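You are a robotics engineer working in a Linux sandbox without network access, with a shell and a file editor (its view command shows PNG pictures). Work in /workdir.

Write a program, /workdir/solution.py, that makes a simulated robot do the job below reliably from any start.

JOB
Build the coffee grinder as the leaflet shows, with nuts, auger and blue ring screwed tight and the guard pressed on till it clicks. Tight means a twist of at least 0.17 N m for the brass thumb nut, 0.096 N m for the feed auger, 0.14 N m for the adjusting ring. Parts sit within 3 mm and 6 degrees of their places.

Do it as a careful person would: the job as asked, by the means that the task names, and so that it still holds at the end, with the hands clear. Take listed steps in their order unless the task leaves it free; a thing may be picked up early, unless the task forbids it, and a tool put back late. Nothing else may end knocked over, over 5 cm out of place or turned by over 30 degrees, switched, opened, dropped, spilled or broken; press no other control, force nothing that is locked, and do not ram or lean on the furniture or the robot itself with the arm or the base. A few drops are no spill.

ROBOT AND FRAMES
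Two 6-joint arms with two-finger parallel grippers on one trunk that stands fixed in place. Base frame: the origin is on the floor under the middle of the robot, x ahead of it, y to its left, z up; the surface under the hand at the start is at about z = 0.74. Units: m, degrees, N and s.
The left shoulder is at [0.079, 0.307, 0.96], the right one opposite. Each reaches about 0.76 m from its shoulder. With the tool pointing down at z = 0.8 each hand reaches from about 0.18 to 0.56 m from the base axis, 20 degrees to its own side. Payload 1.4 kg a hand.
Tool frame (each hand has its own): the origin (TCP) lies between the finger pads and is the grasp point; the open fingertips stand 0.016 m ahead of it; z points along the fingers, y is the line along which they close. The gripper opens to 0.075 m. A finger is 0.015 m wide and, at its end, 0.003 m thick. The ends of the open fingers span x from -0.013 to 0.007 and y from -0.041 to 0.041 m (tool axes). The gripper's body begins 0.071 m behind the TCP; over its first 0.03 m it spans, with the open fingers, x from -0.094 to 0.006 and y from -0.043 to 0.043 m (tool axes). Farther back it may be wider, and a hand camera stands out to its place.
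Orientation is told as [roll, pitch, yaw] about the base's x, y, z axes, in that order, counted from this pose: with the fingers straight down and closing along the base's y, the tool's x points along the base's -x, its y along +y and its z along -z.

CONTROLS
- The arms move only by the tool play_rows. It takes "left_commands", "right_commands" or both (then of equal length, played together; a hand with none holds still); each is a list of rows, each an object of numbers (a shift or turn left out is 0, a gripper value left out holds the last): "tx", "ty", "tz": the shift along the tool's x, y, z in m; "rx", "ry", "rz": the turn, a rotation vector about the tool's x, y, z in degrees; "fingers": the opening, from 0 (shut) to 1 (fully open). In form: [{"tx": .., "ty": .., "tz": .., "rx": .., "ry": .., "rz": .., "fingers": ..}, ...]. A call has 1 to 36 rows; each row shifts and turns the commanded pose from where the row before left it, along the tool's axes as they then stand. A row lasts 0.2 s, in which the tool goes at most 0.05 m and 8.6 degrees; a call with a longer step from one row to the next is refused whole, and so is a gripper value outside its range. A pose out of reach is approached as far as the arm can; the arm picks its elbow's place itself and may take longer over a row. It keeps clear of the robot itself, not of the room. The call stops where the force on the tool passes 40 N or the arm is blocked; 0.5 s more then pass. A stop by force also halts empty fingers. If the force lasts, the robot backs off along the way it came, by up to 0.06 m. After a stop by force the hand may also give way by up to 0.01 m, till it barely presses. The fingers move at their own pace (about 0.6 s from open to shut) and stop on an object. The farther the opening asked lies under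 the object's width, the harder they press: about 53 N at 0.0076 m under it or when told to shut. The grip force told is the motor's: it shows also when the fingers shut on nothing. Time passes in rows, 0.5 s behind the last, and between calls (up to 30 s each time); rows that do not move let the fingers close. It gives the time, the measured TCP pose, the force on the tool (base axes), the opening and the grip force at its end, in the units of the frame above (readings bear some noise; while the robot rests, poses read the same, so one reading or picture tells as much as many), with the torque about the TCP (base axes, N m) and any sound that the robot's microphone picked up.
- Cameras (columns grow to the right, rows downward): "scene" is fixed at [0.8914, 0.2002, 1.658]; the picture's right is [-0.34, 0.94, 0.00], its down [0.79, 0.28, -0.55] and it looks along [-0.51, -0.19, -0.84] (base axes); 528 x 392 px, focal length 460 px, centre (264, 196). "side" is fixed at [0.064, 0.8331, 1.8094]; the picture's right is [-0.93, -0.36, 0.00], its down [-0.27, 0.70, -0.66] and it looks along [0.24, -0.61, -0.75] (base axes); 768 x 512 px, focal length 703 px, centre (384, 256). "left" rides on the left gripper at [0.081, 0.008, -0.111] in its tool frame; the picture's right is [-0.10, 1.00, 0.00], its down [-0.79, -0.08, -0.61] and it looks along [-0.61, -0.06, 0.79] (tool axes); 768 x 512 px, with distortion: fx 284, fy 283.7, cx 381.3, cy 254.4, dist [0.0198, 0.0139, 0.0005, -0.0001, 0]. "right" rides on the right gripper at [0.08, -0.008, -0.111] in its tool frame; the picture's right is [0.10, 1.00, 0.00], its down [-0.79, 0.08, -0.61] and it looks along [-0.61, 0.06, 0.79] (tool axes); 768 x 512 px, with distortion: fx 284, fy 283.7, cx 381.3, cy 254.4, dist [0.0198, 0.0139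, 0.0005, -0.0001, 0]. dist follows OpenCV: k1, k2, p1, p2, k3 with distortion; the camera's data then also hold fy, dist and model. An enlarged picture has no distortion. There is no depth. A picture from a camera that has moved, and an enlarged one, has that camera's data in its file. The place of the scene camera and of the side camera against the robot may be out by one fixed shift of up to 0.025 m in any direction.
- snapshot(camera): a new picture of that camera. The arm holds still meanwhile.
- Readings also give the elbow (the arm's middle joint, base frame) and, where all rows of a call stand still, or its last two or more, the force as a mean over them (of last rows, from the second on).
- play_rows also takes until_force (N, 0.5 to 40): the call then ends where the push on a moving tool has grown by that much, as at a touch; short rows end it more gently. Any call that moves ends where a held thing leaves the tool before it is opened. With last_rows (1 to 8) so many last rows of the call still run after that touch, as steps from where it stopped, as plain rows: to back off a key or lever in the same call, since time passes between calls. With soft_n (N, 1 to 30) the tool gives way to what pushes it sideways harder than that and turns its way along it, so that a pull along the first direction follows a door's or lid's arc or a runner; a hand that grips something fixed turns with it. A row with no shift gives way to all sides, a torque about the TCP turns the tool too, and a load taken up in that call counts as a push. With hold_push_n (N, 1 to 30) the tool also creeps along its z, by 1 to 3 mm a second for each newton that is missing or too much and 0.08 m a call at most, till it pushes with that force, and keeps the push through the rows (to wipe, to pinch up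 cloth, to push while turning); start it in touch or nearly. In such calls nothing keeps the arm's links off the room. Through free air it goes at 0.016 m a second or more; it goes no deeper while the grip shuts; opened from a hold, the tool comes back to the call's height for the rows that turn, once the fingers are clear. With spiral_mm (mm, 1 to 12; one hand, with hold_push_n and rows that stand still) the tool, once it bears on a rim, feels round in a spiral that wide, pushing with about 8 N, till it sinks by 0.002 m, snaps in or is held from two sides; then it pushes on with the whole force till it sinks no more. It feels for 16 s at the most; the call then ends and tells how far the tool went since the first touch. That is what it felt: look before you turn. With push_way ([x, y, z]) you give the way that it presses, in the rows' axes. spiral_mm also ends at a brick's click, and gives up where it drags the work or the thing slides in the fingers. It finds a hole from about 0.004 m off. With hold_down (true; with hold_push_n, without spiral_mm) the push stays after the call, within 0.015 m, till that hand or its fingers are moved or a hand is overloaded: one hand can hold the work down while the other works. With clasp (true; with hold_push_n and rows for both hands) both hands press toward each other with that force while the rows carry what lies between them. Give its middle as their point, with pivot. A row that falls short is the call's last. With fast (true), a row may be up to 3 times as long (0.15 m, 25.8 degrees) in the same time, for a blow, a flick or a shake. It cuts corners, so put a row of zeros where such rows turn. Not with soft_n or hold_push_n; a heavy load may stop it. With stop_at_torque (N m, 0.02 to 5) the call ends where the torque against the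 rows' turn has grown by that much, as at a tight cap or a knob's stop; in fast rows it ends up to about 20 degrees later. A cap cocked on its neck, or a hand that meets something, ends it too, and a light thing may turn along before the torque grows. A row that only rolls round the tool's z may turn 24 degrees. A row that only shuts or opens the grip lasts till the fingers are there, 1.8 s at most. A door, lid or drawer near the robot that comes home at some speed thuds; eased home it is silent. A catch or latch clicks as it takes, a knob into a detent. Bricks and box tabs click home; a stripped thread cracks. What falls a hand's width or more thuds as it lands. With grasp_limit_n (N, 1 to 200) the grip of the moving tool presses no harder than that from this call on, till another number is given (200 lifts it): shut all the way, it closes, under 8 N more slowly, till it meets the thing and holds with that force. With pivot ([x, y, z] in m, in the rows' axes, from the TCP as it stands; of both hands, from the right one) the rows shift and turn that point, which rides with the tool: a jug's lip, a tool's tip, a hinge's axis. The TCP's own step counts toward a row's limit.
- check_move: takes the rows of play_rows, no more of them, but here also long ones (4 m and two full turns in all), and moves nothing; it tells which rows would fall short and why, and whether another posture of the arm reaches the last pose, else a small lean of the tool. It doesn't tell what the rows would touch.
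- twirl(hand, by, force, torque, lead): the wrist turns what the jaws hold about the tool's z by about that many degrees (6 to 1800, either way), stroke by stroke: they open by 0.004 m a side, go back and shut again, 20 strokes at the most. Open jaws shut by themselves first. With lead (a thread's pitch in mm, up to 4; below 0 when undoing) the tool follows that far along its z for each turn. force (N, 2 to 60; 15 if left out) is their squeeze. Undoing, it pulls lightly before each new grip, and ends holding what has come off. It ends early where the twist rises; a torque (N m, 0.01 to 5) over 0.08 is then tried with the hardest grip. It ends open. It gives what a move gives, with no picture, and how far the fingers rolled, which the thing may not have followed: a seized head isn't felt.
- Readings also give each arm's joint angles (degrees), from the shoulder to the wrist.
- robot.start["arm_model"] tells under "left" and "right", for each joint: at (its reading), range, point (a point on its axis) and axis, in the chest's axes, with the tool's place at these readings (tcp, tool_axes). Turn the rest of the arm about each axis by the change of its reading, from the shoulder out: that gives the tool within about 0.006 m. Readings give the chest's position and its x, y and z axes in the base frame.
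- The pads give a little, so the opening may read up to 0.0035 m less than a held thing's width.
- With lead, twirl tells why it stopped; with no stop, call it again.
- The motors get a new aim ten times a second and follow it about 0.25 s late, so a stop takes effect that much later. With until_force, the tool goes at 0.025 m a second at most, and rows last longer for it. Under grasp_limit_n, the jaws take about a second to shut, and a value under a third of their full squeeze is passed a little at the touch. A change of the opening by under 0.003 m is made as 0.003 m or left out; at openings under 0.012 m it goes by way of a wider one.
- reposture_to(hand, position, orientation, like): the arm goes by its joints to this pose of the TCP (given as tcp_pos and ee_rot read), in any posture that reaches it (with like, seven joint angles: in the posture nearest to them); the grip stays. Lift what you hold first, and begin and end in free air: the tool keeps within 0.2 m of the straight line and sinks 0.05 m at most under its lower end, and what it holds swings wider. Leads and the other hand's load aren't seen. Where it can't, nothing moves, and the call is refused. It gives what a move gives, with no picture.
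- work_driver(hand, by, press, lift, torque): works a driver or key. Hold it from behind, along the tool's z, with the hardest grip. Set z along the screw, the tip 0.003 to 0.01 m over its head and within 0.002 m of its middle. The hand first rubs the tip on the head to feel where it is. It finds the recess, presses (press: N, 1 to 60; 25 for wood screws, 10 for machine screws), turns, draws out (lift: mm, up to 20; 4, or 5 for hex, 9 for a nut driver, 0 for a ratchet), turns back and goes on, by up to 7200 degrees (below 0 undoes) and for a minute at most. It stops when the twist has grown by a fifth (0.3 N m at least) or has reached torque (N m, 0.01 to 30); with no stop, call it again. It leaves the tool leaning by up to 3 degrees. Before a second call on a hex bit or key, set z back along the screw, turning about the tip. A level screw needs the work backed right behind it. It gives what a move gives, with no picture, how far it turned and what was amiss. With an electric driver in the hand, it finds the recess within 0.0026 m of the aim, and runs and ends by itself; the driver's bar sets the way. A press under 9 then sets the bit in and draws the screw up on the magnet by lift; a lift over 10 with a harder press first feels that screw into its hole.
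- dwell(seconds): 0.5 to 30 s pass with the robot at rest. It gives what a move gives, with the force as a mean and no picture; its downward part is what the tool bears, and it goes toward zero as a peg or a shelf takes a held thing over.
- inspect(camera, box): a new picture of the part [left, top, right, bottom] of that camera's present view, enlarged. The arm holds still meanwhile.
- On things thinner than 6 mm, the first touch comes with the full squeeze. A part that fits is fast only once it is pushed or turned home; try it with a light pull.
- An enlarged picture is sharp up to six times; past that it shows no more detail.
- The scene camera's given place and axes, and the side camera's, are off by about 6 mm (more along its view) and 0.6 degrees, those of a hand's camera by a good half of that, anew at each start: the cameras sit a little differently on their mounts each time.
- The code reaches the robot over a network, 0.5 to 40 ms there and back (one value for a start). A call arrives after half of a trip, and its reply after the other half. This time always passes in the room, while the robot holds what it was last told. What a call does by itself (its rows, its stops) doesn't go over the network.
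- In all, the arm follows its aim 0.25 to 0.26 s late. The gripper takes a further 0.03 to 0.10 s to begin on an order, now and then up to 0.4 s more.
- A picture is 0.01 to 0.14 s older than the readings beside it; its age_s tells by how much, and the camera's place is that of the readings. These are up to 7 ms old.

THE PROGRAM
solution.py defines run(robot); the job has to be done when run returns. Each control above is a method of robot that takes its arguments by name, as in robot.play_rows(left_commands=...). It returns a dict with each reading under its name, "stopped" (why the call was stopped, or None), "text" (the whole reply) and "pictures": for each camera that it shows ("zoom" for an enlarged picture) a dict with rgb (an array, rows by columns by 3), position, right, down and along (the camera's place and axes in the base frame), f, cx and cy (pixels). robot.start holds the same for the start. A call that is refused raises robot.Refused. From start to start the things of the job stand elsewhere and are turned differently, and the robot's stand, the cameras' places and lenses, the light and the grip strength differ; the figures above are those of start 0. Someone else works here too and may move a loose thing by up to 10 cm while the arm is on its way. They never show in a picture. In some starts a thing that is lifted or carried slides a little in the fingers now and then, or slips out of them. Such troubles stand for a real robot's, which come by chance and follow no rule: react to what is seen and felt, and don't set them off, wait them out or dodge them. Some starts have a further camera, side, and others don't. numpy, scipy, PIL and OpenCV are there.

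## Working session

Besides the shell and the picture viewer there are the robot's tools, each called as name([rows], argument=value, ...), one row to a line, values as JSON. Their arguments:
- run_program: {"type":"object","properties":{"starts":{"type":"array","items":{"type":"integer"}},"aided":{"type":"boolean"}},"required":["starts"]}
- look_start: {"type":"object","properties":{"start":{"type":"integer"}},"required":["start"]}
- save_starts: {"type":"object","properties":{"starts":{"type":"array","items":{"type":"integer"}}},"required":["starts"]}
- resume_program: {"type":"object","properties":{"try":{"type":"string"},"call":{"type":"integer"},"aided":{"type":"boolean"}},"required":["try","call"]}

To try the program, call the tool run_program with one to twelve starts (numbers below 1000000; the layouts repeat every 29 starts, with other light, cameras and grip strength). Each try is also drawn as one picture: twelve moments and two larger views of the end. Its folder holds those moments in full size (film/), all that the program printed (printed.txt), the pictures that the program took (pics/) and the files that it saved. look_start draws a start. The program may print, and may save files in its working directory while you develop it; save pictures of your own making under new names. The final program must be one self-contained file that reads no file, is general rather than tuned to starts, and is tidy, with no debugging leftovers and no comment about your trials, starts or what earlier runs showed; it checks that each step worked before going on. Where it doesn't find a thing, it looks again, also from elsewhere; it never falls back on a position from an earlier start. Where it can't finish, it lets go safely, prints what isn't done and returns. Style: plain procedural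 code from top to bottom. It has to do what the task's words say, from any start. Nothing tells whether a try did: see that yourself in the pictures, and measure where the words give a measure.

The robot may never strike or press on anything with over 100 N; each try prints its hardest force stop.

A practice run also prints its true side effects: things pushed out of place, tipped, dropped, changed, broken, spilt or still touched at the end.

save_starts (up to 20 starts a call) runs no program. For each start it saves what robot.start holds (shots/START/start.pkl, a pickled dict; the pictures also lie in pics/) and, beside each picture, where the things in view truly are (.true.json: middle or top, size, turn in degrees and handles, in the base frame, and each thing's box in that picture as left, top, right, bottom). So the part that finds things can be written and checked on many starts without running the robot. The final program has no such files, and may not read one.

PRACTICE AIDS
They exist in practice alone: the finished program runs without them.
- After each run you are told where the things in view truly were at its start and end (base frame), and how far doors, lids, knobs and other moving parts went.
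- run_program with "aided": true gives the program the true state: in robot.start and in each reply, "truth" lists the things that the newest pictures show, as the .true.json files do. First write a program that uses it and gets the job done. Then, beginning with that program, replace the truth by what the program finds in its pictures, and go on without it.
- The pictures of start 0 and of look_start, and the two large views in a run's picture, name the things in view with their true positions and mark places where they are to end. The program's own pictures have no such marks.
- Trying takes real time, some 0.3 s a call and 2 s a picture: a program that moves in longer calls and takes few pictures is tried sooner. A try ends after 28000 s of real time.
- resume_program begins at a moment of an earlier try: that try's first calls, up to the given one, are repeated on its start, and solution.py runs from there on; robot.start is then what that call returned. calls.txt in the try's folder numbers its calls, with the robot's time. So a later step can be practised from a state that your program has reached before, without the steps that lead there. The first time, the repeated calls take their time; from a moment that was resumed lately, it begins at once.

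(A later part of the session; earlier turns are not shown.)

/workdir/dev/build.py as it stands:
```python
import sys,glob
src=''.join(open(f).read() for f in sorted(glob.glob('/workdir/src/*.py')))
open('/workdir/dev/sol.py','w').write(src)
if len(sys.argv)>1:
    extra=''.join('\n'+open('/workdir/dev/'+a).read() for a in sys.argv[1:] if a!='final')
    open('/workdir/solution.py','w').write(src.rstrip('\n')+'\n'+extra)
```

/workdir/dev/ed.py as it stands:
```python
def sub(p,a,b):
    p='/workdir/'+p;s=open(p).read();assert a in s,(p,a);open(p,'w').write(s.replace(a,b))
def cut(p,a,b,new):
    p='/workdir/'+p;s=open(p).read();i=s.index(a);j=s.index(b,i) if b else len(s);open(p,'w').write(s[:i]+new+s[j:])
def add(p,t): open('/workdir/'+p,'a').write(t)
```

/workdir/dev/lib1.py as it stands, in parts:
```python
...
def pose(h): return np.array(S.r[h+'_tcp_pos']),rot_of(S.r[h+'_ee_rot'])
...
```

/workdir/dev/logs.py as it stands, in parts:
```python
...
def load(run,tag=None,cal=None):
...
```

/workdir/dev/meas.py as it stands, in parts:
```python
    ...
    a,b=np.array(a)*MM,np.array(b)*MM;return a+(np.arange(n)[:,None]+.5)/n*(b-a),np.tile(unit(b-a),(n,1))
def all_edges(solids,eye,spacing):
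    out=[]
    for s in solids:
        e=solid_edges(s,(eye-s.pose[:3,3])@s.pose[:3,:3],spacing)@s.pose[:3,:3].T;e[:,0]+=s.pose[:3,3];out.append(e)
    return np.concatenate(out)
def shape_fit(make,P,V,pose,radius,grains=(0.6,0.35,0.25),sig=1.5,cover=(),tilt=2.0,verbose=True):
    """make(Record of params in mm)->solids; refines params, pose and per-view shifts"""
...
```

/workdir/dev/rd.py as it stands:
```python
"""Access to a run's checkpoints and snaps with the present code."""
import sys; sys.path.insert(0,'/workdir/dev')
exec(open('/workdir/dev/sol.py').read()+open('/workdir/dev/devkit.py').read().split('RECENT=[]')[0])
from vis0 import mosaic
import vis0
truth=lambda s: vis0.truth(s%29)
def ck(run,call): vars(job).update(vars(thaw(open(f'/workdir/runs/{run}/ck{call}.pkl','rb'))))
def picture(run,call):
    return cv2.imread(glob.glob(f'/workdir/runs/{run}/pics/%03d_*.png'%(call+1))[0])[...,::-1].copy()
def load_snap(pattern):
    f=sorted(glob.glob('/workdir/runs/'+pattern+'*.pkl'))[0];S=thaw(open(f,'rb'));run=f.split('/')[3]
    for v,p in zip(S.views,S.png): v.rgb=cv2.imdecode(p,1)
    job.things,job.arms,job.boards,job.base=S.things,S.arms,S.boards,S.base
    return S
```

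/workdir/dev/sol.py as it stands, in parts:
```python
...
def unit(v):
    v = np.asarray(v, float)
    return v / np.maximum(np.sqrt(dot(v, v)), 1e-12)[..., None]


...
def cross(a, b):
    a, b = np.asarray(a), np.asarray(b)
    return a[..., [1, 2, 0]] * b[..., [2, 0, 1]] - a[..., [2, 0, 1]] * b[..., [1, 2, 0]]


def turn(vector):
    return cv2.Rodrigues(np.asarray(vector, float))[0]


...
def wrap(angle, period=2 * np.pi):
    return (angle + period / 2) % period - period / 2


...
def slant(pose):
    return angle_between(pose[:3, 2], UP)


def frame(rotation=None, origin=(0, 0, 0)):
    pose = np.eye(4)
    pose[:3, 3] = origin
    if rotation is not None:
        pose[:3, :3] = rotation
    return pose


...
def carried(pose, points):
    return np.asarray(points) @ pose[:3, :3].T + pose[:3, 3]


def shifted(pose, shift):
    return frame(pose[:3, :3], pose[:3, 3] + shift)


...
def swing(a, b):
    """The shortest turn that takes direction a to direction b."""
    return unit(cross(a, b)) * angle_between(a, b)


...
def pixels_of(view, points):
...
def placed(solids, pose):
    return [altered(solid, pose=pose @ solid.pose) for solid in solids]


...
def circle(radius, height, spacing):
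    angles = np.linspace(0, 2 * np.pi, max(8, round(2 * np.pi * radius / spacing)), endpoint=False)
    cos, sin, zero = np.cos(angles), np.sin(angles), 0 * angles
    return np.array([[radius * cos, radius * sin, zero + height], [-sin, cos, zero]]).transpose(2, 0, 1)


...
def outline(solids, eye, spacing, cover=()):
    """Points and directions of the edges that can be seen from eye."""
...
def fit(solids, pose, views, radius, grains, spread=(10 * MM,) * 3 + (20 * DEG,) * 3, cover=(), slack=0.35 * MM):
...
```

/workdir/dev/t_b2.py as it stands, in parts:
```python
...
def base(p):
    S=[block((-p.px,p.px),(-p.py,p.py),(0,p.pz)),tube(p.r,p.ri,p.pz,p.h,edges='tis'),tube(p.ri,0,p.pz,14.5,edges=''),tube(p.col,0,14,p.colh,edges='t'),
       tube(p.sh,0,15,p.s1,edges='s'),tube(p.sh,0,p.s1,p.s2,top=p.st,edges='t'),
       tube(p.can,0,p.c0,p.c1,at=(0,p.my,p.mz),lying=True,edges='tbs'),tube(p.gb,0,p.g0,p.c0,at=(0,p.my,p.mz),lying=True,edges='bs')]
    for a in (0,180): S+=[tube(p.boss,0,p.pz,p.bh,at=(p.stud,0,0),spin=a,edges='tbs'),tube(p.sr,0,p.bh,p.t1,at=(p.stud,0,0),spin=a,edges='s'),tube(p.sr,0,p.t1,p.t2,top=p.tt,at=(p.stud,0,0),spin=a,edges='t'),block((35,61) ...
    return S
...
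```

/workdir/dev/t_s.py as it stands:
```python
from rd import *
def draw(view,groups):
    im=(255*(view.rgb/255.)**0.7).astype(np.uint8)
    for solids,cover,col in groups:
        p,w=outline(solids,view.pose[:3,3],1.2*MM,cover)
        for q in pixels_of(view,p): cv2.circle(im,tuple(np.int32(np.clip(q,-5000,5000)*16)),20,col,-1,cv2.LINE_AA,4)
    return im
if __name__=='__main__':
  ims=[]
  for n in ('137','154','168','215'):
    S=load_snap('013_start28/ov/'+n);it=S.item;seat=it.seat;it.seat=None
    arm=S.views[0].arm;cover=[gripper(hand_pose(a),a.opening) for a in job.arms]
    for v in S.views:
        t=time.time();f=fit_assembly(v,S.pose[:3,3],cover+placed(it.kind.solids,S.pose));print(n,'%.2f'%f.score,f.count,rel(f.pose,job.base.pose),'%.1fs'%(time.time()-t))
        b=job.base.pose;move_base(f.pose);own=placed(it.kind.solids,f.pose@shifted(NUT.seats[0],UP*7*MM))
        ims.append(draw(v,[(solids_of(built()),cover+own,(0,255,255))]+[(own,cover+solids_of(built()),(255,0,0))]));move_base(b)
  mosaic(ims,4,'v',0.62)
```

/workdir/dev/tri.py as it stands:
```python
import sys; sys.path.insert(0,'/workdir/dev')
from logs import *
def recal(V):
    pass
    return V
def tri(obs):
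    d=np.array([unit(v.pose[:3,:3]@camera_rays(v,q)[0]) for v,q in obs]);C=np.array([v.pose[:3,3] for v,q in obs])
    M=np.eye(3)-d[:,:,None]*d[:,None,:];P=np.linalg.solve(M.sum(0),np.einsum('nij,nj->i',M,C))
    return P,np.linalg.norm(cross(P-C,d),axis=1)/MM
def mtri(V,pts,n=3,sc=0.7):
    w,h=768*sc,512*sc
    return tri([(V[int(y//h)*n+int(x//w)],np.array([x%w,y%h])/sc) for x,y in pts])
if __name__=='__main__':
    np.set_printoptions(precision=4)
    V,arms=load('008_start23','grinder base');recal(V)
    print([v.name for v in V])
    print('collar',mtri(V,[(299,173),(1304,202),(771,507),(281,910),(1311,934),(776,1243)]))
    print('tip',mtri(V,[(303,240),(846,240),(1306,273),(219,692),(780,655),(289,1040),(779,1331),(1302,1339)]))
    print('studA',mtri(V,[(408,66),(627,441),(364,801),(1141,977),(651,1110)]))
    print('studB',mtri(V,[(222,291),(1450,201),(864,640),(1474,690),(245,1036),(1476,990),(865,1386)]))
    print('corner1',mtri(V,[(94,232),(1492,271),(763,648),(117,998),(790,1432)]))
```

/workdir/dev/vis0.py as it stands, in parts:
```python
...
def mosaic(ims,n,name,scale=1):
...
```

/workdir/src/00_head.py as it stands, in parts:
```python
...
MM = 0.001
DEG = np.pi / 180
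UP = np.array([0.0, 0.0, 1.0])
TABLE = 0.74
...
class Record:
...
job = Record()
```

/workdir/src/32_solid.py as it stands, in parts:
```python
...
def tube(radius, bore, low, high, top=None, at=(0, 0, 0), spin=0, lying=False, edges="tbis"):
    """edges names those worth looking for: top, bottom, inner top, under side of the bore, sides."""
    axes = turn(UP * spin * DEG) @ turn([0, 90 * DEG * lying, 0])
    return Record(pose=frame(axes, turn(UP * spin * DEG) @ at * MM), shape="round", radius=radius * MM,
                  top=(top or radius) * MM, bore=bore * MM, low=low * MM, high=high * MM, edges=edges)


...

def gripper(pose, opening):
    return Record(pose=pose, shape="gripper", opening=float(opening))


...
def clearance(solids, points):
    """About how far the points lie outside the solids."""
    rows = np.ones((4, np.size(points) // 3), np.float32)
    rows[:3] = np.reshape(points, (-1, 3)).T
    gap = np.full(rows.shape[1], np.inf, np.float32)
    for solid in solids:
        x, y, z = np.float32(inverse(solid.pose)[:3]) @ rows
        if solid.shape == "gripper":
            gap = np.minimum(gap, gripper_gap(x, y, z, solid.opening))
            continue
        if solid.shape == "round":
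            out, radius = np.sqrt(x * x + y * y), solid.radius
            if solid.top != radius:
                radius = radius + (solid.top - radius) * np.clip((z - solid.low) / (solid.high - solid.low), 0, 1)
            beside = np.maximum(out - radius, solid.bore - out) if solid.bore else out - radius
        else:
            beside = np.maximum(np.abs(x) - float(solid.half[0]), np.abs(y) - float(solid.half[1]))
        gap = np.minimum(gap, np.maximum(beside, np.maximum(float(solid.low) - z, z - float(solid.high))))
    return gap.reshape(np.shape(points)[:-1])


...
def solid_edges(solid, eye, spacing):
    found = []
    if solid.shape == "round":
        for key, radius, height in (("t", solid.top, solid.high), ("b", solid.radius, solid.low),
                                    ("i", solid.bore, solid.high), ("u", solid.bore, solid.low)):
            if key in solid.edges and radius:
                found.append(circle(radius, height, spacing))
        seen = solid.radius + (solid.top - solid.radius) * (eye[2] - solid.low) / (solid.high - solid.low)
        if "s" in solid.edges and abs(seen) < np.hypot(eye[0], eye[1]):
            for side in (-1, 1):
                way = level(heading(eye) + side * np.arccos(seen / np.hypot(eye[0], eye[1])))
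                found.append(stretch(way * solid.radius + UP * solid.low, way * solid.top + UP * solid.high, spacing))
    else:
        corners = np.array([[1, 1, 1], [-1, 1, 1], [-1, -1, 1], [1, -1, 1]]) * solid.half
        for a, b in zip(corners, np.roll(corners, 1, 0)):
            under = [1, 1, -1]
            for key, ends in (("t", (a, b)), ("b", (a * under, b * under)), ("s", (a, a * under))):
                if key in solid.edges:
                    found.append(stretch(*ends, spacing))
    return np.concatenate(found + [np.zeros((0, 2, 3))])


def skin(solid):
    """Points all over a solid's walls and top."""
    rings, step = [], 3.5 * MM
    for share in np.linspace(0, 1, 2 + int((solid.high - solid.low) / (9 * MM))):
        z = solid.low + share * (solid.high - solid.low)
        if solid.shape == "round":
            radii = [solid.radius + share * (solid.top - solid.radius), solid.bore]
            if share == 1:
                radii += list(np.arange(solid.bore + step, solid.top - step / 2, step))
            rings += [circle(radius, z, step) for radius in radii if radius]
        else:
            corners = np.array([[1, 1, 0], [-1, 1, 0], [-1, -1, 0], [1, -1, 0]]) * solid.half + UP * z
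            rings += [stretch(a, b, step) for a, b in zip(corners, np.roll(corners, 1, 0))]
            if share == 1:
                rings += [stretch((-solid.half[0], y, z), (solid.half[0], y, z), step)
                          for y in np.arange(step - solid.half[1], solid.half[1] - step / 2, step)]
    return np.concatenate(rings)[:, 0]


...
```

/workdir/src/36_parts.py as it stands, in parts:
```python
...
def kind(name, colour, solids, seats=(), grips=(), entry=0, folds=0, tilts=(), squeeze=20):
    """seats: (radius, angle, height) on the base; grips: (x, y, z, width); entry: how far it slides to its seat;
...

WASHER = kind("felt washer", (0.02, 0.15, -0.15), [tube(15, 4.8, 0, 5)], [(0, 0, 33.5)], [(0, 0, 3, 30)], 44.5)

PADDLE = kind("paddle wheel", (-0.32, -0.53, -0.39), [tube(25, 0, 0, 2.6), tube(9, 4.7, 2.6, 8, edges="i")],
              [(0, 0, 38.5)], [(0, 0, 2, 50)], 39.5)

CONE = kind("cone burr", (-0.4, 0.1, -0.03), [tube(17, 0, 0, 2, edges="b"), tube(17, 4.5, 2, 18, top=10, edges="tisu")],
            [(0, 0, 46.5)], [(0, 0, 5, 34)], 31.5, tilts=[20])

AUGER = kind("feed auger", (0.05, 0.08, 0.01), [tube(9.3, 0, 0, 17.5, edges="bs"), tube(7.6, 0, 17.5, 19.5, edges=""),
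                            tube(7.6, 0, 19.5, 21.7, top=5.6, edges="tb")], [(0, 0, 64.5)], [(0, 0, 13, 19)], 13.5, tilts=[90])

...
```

View /workdir/pics/v.png

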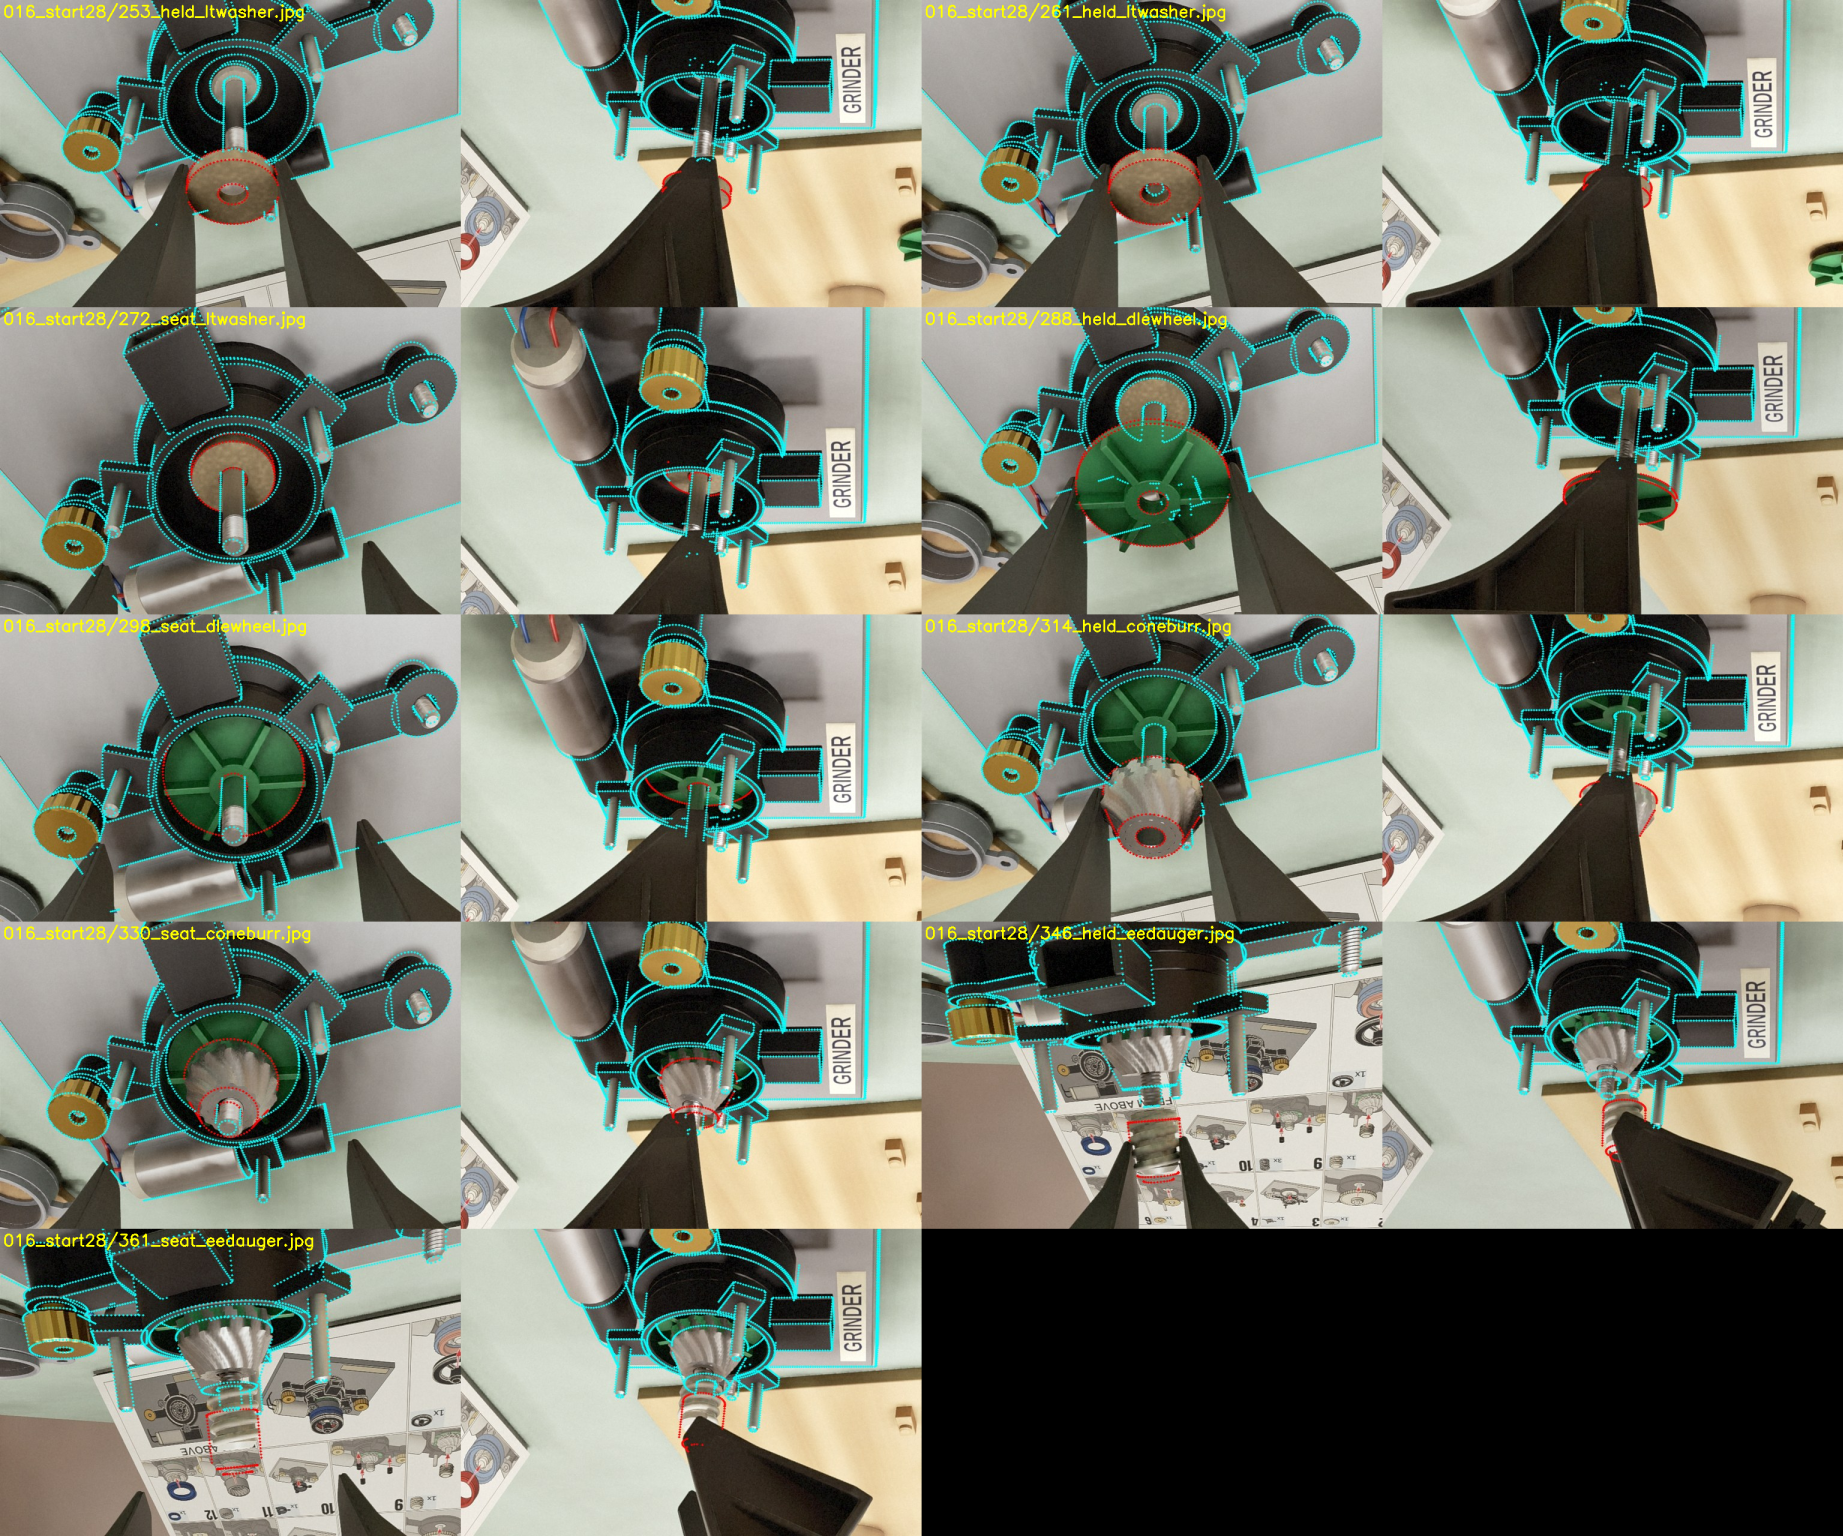

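```bash
cd /workdir/dev; python3 - <<'E'
from ed import *
sub('src/36_parts.py','[(0, 0, 33.5)], [(0, 0, 3, 30)], 44.5)','[(0, 0, 36)], [(0, 0, 3, 30)], 42)')
sub('src/36_parts.py','[(0, 0, 38.5)], [(0, 0, 2, 50)], 39.5)','[(0, 0, 41)], [(0, 0, 2, 50)], 37)')
sub('src/36_parts.py','[(0, 0, 46.5)], [(0, 0, 5, 34)], 31.5,','[(0, 0, 49)], [(0, 0, 5, 34)], 29,')
sub('src/36_parts.py','[(0, 0, 64.5)], [(0, 0, 13, 19)], 13.5,','[(0, 0, 67)], [(0, 0, 13, 19)], 11,')
E
python3 build.py; grep -h -A8 -E '"(cone burr|feed auger|paddle wheel|short spring|adjusting ring|hopper gasket|ring burr|burr carrier)"' ../shots/28/pics/000_scene.true.json | tr -d ' \n' | cut -c1-1500; echo; cat > t_s2.py <<'E'
from t_s import *
def crop(v,c,r,groups,size=460):
    im=(255*(v.rgb/255.)**0.7).astype(np.uint8)
    p=pixels_of(v,c);h=v.f*r/((c-v.pose[:3,3])@v.pose[:3,2]);s=size/2/h
    M=np.array([[s,0,size/2-s*p[0]],[0,s,size/2-s*p[1]]]);im=cv2.warpAffine(im,M,(size,size),flags=cv2.INTER_CUBIC)
    for solids,cover,col in groups:
        P,w=outline(solids,v.pose[:3,3],1.0*MM,cover)
        for q in pixels_of(v,P)@M[:,:2].T+M[:,2]: cv2.circle(im,tuple(np.int32(np.clip(q,-5000,5000)*16)),18,col,-1,cv2.LINE_AA,4)
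    return im
if __name__=='__main__':
  ims=[]
  for n in ('330','361'):
    S=load_snap('016_start28/ov/'+n)
    own=placed(CONE.solids,job.base.pose@CONE.seats[0])+(placed(AUGER.solids,shifted(job.base.pose@AUGER.seats[0],UP*4.2*MM)) if n=='361' else [])
    for v in S.views: ims.append(crop(v,carried(job.base.pose,UP*(70 if n=='361' else 58)*MM),27*MM,[(own,[],(255,0,0))]))
  for n in ('302','334'):
    S=load_snap('016_start28/ov/'+n)
    for v in S.views: ims.append(crop(v,carried(S.pose,S.item.kind.middle),22*MM,[(placed(S.item.kind.solids,S.pose),[],(255,0,0))]))
  mosaic(ims,4,'v',1)
E
python3 t_s2.py
```

```text
{"time_s":0.0,"things":[{"name":"grinderbase","centre":[0.494,0.11,0.779],"size":[0.19,0.14,0.078],"yaw":-99.0,"tilt":0,"foot_top_z":[0.74,0.818],"box":[177,167,259,228]},{"name":"drivegear","centre":[0.351,0.269,0.757],"size":[0.061,0.061,0.019],"yaw":-30.0,"tilt":0,"foot_top_z":[0.748,0.767],"box":[244,236,271,257]},{"name":"grindingchamber","centre":[0.521,0.34,0.772],"size":[0.158,0.099,0.049],"yaw":-90.0,"tilt":0,"foot_top_z":[0.748,0.797],"box":[154,230,199,280]},{"name":"feltwasher","centre":[0.431,0.28,0.757],"size":[0.03,0.03,0.005],"yaw":-90.0,"tilt":0,"foot_top_z":[0.755,0.76],"box":[216,237,229,247]},{"name":"paddlewheel","centre":[0.421,0.36,0.759],"size":[0.05,0.05,0.008],"yaw":-90.0,"tilt":0,"foot_top_z":[0.755,0.763],"box":[205,257,228,275]},{"name":"coneburr","centre":[0.341,0.39,0.764],"size":[0.034,0.034,0.018],"yaw":-90.0,"tilt":0,"foot_top_z":[0.755,0.772],"box":[240,275,256,290]},{"name":"shortspring","centre":[0.475,-0.322,0.747],"size":[0.01,0.01,0.014],"yaw":-139.0,"tilt":0,"foot_top_z":[0.74,0.754]},{"name":"shortspring","centre":[0.355,-0.135,0.755],"size":[0.01,0.01,0.014],"yaw":15.0,"tilt":0,"foot_top_z":[0.748,0.762]},{"name":"shortspring","centre":[0.371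,-0.308,0.755],"size":[0.01,0.01,0.014],"yaw":73.0,"tilt":0,"foot_top_z":[0.748,0.762]},{"name":"burrcarrier","centre":[0.521,-0.062,0.759],"size":[0.08,0.072,0.023],"yaw":-168.0,"tilt":0,"foot_top_z":[0.748,0.771],"box":[213,148,242,167]},{"name":"ringburr","centre":[0.493,0.474,0.76],"size":[0.
```

View /workdir/pics/v.png

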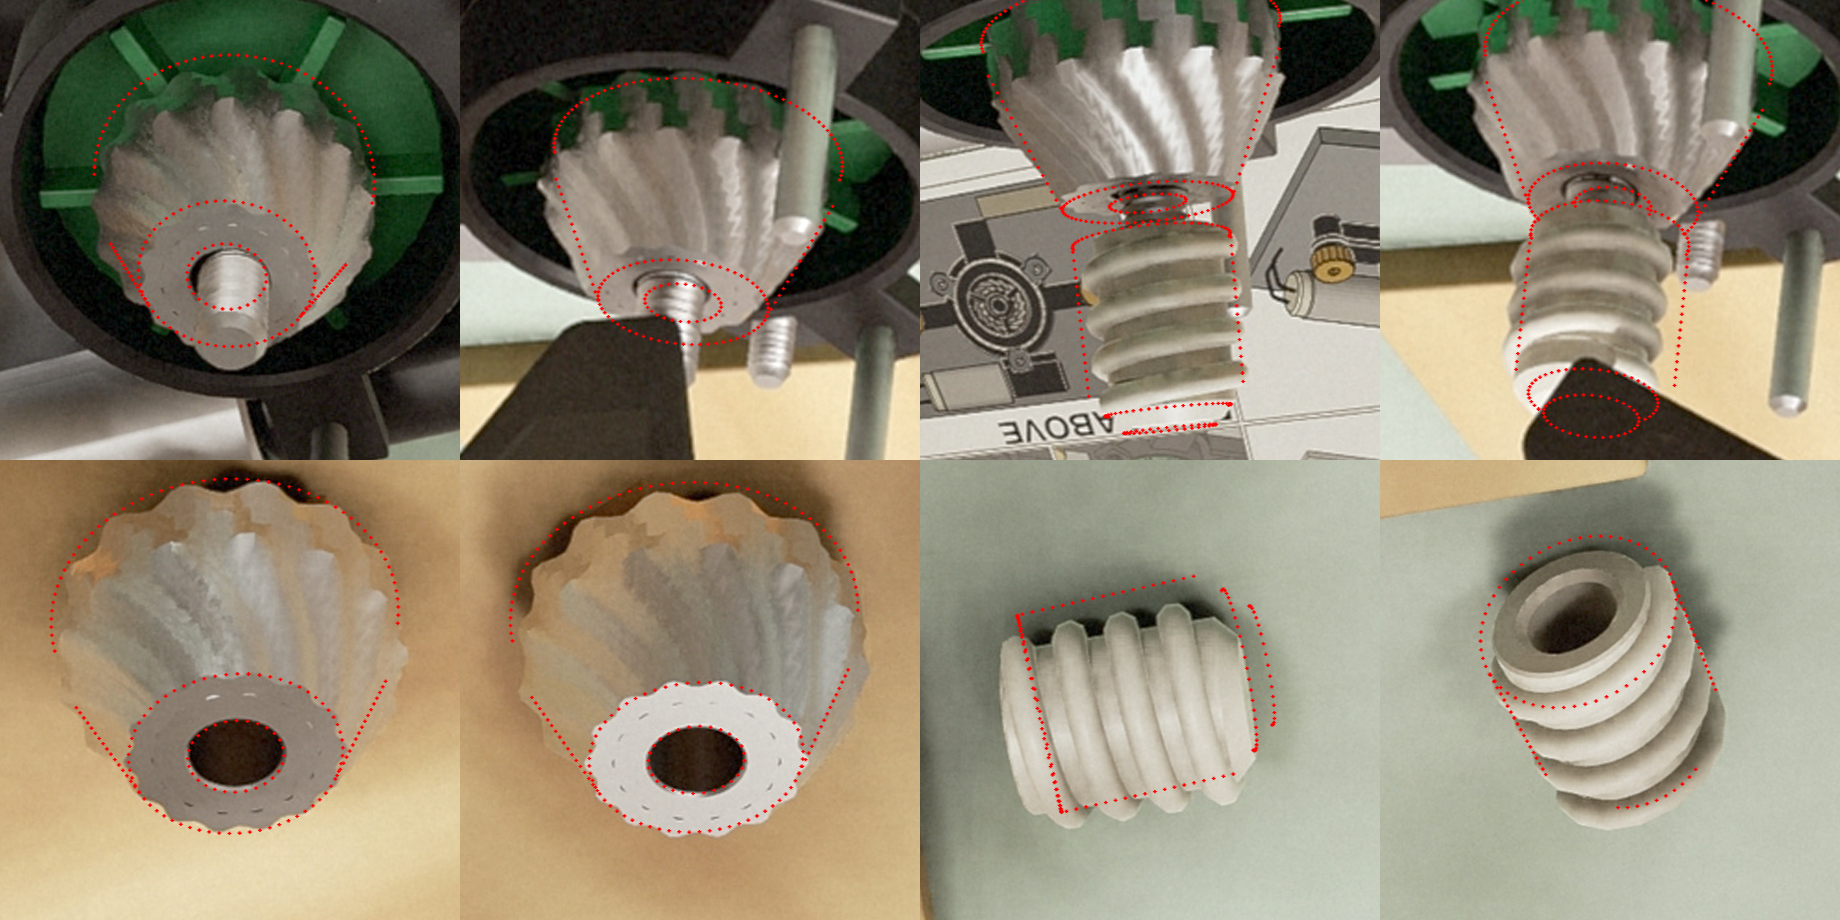

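```bash
cd /workdir/dev; python3 - <<'E'
import json,glob
seen={}
for f in glob.glob('/workdir/shots/*/pics/000_scene.true.json'):
    for t in json.load(open(f))['things']:
        if t['tilt']==0: seen.setdefault(t['name'],set()).add((tuple(t['size']),round(t['foot_top_z'][1]-t['foot_top_z'][0],3)))
for k,v in seen.items(): print(k,v)
from ed import *
sub('src/32_solid.py','def gripper(pose','''def coil(radius, thickness, low, high, pitch):
    return Record(pose=np.eye(4), shape="coil", radius=radius * MM, half=thickness / 2 * MM, low=low * MM,
                  high=high * MM, pitch=pitch * MM)


def coil_line(solid, spacing):
    z = np.arange(solid.low, solid.high, solid.pitch * spacing / (2 * np.pi * solid.radius))
    cos, sin = np.cos(2 * np.pi * z / solid.pitch), np.sin(2 * np.pi * z / solid.pitch)
    return (np.column_stack([solid.radius * cos, solid.radius * sin, z]),
            unit(np.column_stack([-sin, cos, 0 * z + solid.pitch / (2 * np.pi * solid.radius)])))


def gripper(pose''')
sub('src/32_solid.py','''        if solid.shape == "round":
            out, radius''','''        if solid.shape == "coil":
            off = wrap(z - np.arctan2(y, x) * (solid.pitch / 2 / np.pi), solid.pitch)
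            beyond = np.maximum(np.maximum(solid.low - z + off, z - off - solid.high), 0) * 9
            gap = np.minimum(gap, np.hypot(np.hypot(x, y) - solid.radius, np.abs(off) + beyond) - solid.half)
            continue
        if solid.shape == "round":
            out, radius''')
sub('src/32_solid.py','''    found = []
    if solid.shape == "round":
        for key''','''    found = []
    if solid.shape == "coil":
        points, ways = coil_line(solid, spacing)
        aside = unit(cross(ways, eye - points)) * solid.half
        found = [np.stack([points + side * aside, ways], 1) for side in (-1, 1)]
    elif solid.shape == "round":
        for key''')
sub('src/32_solid.py','''    rings, step = [], 3.5 * MM
''','''    rings, step = [], 3.5 * MM
    if solid.shape == "coil":
        points = coil_line(solid, step)[0]
        return points + unit(points * [1, 1, 0]) * solid.half
''')
sub('src/36_parts.py','[tube(17, 0, 0, 2, edges="b"), tube(17, 4.5, 2, 18, top=10, edges="tisu")]','[tube(16.5, 0, 0, 5.5, edges="bs"), tube(16.7, 4.5, 5.5, 17.7, top=9.9, edges="tis")]')
cut('src/36_parts.py','[tube(9.3, 0, 0, 17.5',', [(0, 0, 67)]','''[
    tube(7.5, 4.4, 0, 10, edges="bsu"), tube(7.5, 0, 10, 20, edges="s"), tube(7.5, 0, 20, 21.8, top=5.7, edges="tbs"),
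    coil(7.7, 3.2, 2, 17.5, 5)]''')
E
python3 build.py; grep -n "def shape_fit" -A32 meas.py
```

```text
grinder base {((0.19, 0.14, 0.078), 0.078)}
drive gear {((0.061, 0.061, 0.019), 0.019)}
grinding chamber {((0.158, 0.099, 0.049), 0.049)}
felt washer {((0.03, 0.03, 0.005), 0.005)}
paddle wheel {((0.05, 0.05, 0.008), 0.008)}
cone burr {((0.034, 0.034, 0.018), 0.017)}
short spring {((0.01, 0.01, 0.014), 0.014)}
burr carrier {((0.08, 0.072, 0.023), 0.023)}
ring burr {((0.043, 0.043, 0.024), 0.024)}
hopper gasket {((0.049, 0.049, 0.01), 0.01)}
brass thumb nut {((0.025, 0.025, 0.015), 0.015)}
feed auger {((0.019, 0.019, 0.022), 0.022)}
adjusting ring {((0.06, 0.06, 0.016), 0.016)}
finger guard {((0.059, 0.059, 0.024), 0.024)}
77:def shape_fit(make,P,V,pose,radius,grains=(0.6,0.35,0.25),sig=1.5,cover=(),tilt=2.0,verbose=True):
78-    """make(Record of params in mm)->solids; refines params, pose and per-view shifts"""
79-    names=list(P);x=np.array([P[n] for n in names],float);x0=x.copy();mk=lambda x:make(Record(**dict(zip(names,x))))
80-    sh=np.zeros((len(V),2));pose0=pose
81-    for g in grains:
82-        parts=[patch(v,pose[:3,3],radius,g*MM) for v in V];n=len(x);size=n+6+2*len(V)
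83-        for w in (3,2,1.3,1):
84-            prior=np.r_[np.full(n,sig),[10*MM]*3,[tilt*DEG]*2,20*DEG,np.full(2*len(V),0.6*MM)]**-2.
85-            N=np.diag(prior);b=-prior*np.r_[x-x0,-pose_error(pose0,pose),sh.ravel()];S=mk(x);sc=[]
86-            Sk=[mk(x+1e-4*np.eye(n)[j]) for j in range(n)]
87-            for k,p in enumerate(parts):
88-                if p is None: continue
89-                eye=carried(inverse(pose),p.pose[:3,3]);E=all_edges(S,eye,4.07*g*MM)
90-                steps=np.cumsum(np.linspace(0.6,4.5,40))*MM
91-                ok=clearance([*S,*cover],E[:,:1]+unit(eye-E[:,:1])*steps[:,None]).min(1)>-0.2*MM
92-                lev=E[ok,0]@pose[:3,:3].T;pts=lev+pose[:3,3]+p.pose[:3,:2]@sh[k]
93-                px,nr=projected_edges(p,pts,E[ok,1]@pose[:3,:3].T);off,c=nearest_edges(p,px,nr,w);c=c*(sample(p.free,px[None])[0]>0)
94-                loc=(pts-p.pose[:3,3])@p.pose[:3,:3];sl=np.column_stack([nr,-(nr*loc[:,:2]).sum(1)/loc[:,2]])*p.f/loc[:,2:];way=sl@p.pose[:3,:3].T
95-                J=np.zeros((len(way),size));J[:,n:n+3]=way;J[:,n+3:n+6]=cross(lev,way);J[:,n+6+2*k:n+8+2*k]=sl[:,:2]
96-                for j in range(n):
97-                    E2=all_edges(Sk[j],eye,4.07*g*MM)
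98-                    if len(E2)==len(E): J[:,j]=(((E2-E)[ok,0]@pose[:3,:3].T)*way).sum(1)/1e-4
99-                wt=c/(1+(off/w)**2)**2/(2*w)**2;N+=J.T*wt@J;b+=J.T@(wt*off);sc.append(c*np.exp(-.5*off**2))
100-            d=np.linalg.solve(N,b);x=x+d[:n];pose=shifted(turned(pose,d[n+3:n+6],pose[:3,3]),d[n:n+3]);sh+=d[n+6:].reshape(-1,2)
101-    sd=np.sqrt(np.diag(np.linalg.inv(N)))
102-    if verbose: print('score %.2f'%np.concatenate(sc).mean(),'shift rms %.2f'%(sh.std()/MM),'axis',pose[:3,2]/DEG,'z %.1f'%(pose[2,3]/MM),'\n ',' '.join('%s=%.2f(%.2f)'%t for t in zip(names,x,sd)))
103-    return mk(x),Record(pose=pose,shifts=dict(enumerate(sh)))
```

```bash
cd /workdir/dev; cat > t_s3.py <<'E'
from t_s2 import *
import re
src=open('meas.py').read();exec(src[src.index('def all_edges'):])
S=load_snap('016_start28/ov/334');V=S.views
c=carried(S.pose,AUGER.middle);ax=unit(S.pose[:3,2]*[1,1,0]);R=turn(swing(UP,ax));c[2]=TABLE+9.3*MM
res=[]
for sp in range(0,360,45):
  for d in (-2,0,2):
    P=frame(R@turn(UP*sp*DEG),c-ax*(11+d)*MM);f=fit(AUGER.solids,P,V,0.028,(1.0,0.6,0.35),(3*MM,3*MM,2*MM,5*DEG,5*DEG,5*DEG));res.append((f.score,sp,d,f))
res.sort(key=lambda r:-r[0]);print([(round(r[0],2),r[1],r[2]) for r in res])
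f=res[0][3]
mk=lambda p:[tube(p.r,p.bore,0,10,edges="bsu"),tube(p.r,0,10,p.h1,edges="s"),tube(p.r,0,p.h1,p.h,top=p.top,edges="tbs"),coil(p.R,p.th,2,17.5,p.pitch)]
sol,g=shape_fit(mk,dict(r=7.5,bore=4.4,h1=20,h=21.8,top=5.7,R=7.7,th=3.2,pitch=5),V,f.pose,0.028,grains=(0.4,0.25,0.2),tilt=10,sig=0.7)
ims=[crop(v,carried(g.pose,AUGER.middle),15*MM,[(placed(s,p),[],(255,0,0))]) for s,p in ((AUGER.solids,f.pose),(sol,g.pose)) for v in V]
print(carried(g.pose,AUGER.middle)/MM,slant(g.pose)/DEG)
S=load_snap('016_start28/ov/302');V=S.views
mk=lambda p:[tube(p.r,0,0,p.h1,edges="bs"),tube(p.r2,p.bore,p.h1,17.6,top=p.top,edges="tis")]
sol,g=shape_fit(mk,dict(r=16.5,h1=5.5,r2=16.7,bore=4.5,top=9.9),V,S.pose,0.035,grains=(0.6,0.4),sig=0.7)
ims+=[crop(v,carried(g.pose,CONE.middle),21*MM,[(placed(s,p),[],(255,0,0))]) for s,p in ((CONE.solids,S.pose),(sol,g.pose)) for v in V]
mosaic(ims,4,'v',1)
E
python3 t_s3.py
```

```text
[(np.float64(0.59), 45, 2), (np.float64(0.59), 270, 2), (np.float64(0.59), 315, 2), (np.float64(0.56), 315, 0), (np.float64(0.55), 45, 0), (np.float64(0.55), 225, 2), (np.float64(0.55), 180, 0), (np.float64(0.55), 135, 0), (np.float64(0.54), 0, 2), (np.float64(0.54), 90, 0), (np.float64(0.53), 0, 0), (np.float64(0.53), 135, -2), (np.float64(0.52), 90, -2), (np.float64(0.52), 90, 2), (np.float64(0.51), 270, 0), (np.float64(0.51), 225, 0), (np.float64(0.5), 135, 2), (np.float64(0.49), 180, -2), (np.float64(0.47), 180, 2), (np.float64(0.45), 225, -2), (np.float64(0.45), 315, -2), (np.float64(0.43), 45, -2), (np.float64(0.43), 270, -2), (np.float64(0.38), 0, -2)]
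score 0.60 shift rms 0.10 axis [-7.5705 56.7562 -2.0562] z 750.6 
  r=7.70(0.07) bore=4.12(0.10) h1=19.81(0.15) h=22.33(0.14) top=5.65(0.22) R=7.90(0.07) th=2.88(0.08) pitch=4.98(0.04)
[298.3913 536.3154 750.2242] 92.05659856825119
score 0.66 shift rms 0.06 axis [-0.9327  1.1352 57.2769] z 756.2 
  r=16.18(0.20) h1=5.60(0.65) r2=16.88(0.52) bore=4.39(0.17) top=9.99(0.15)
```

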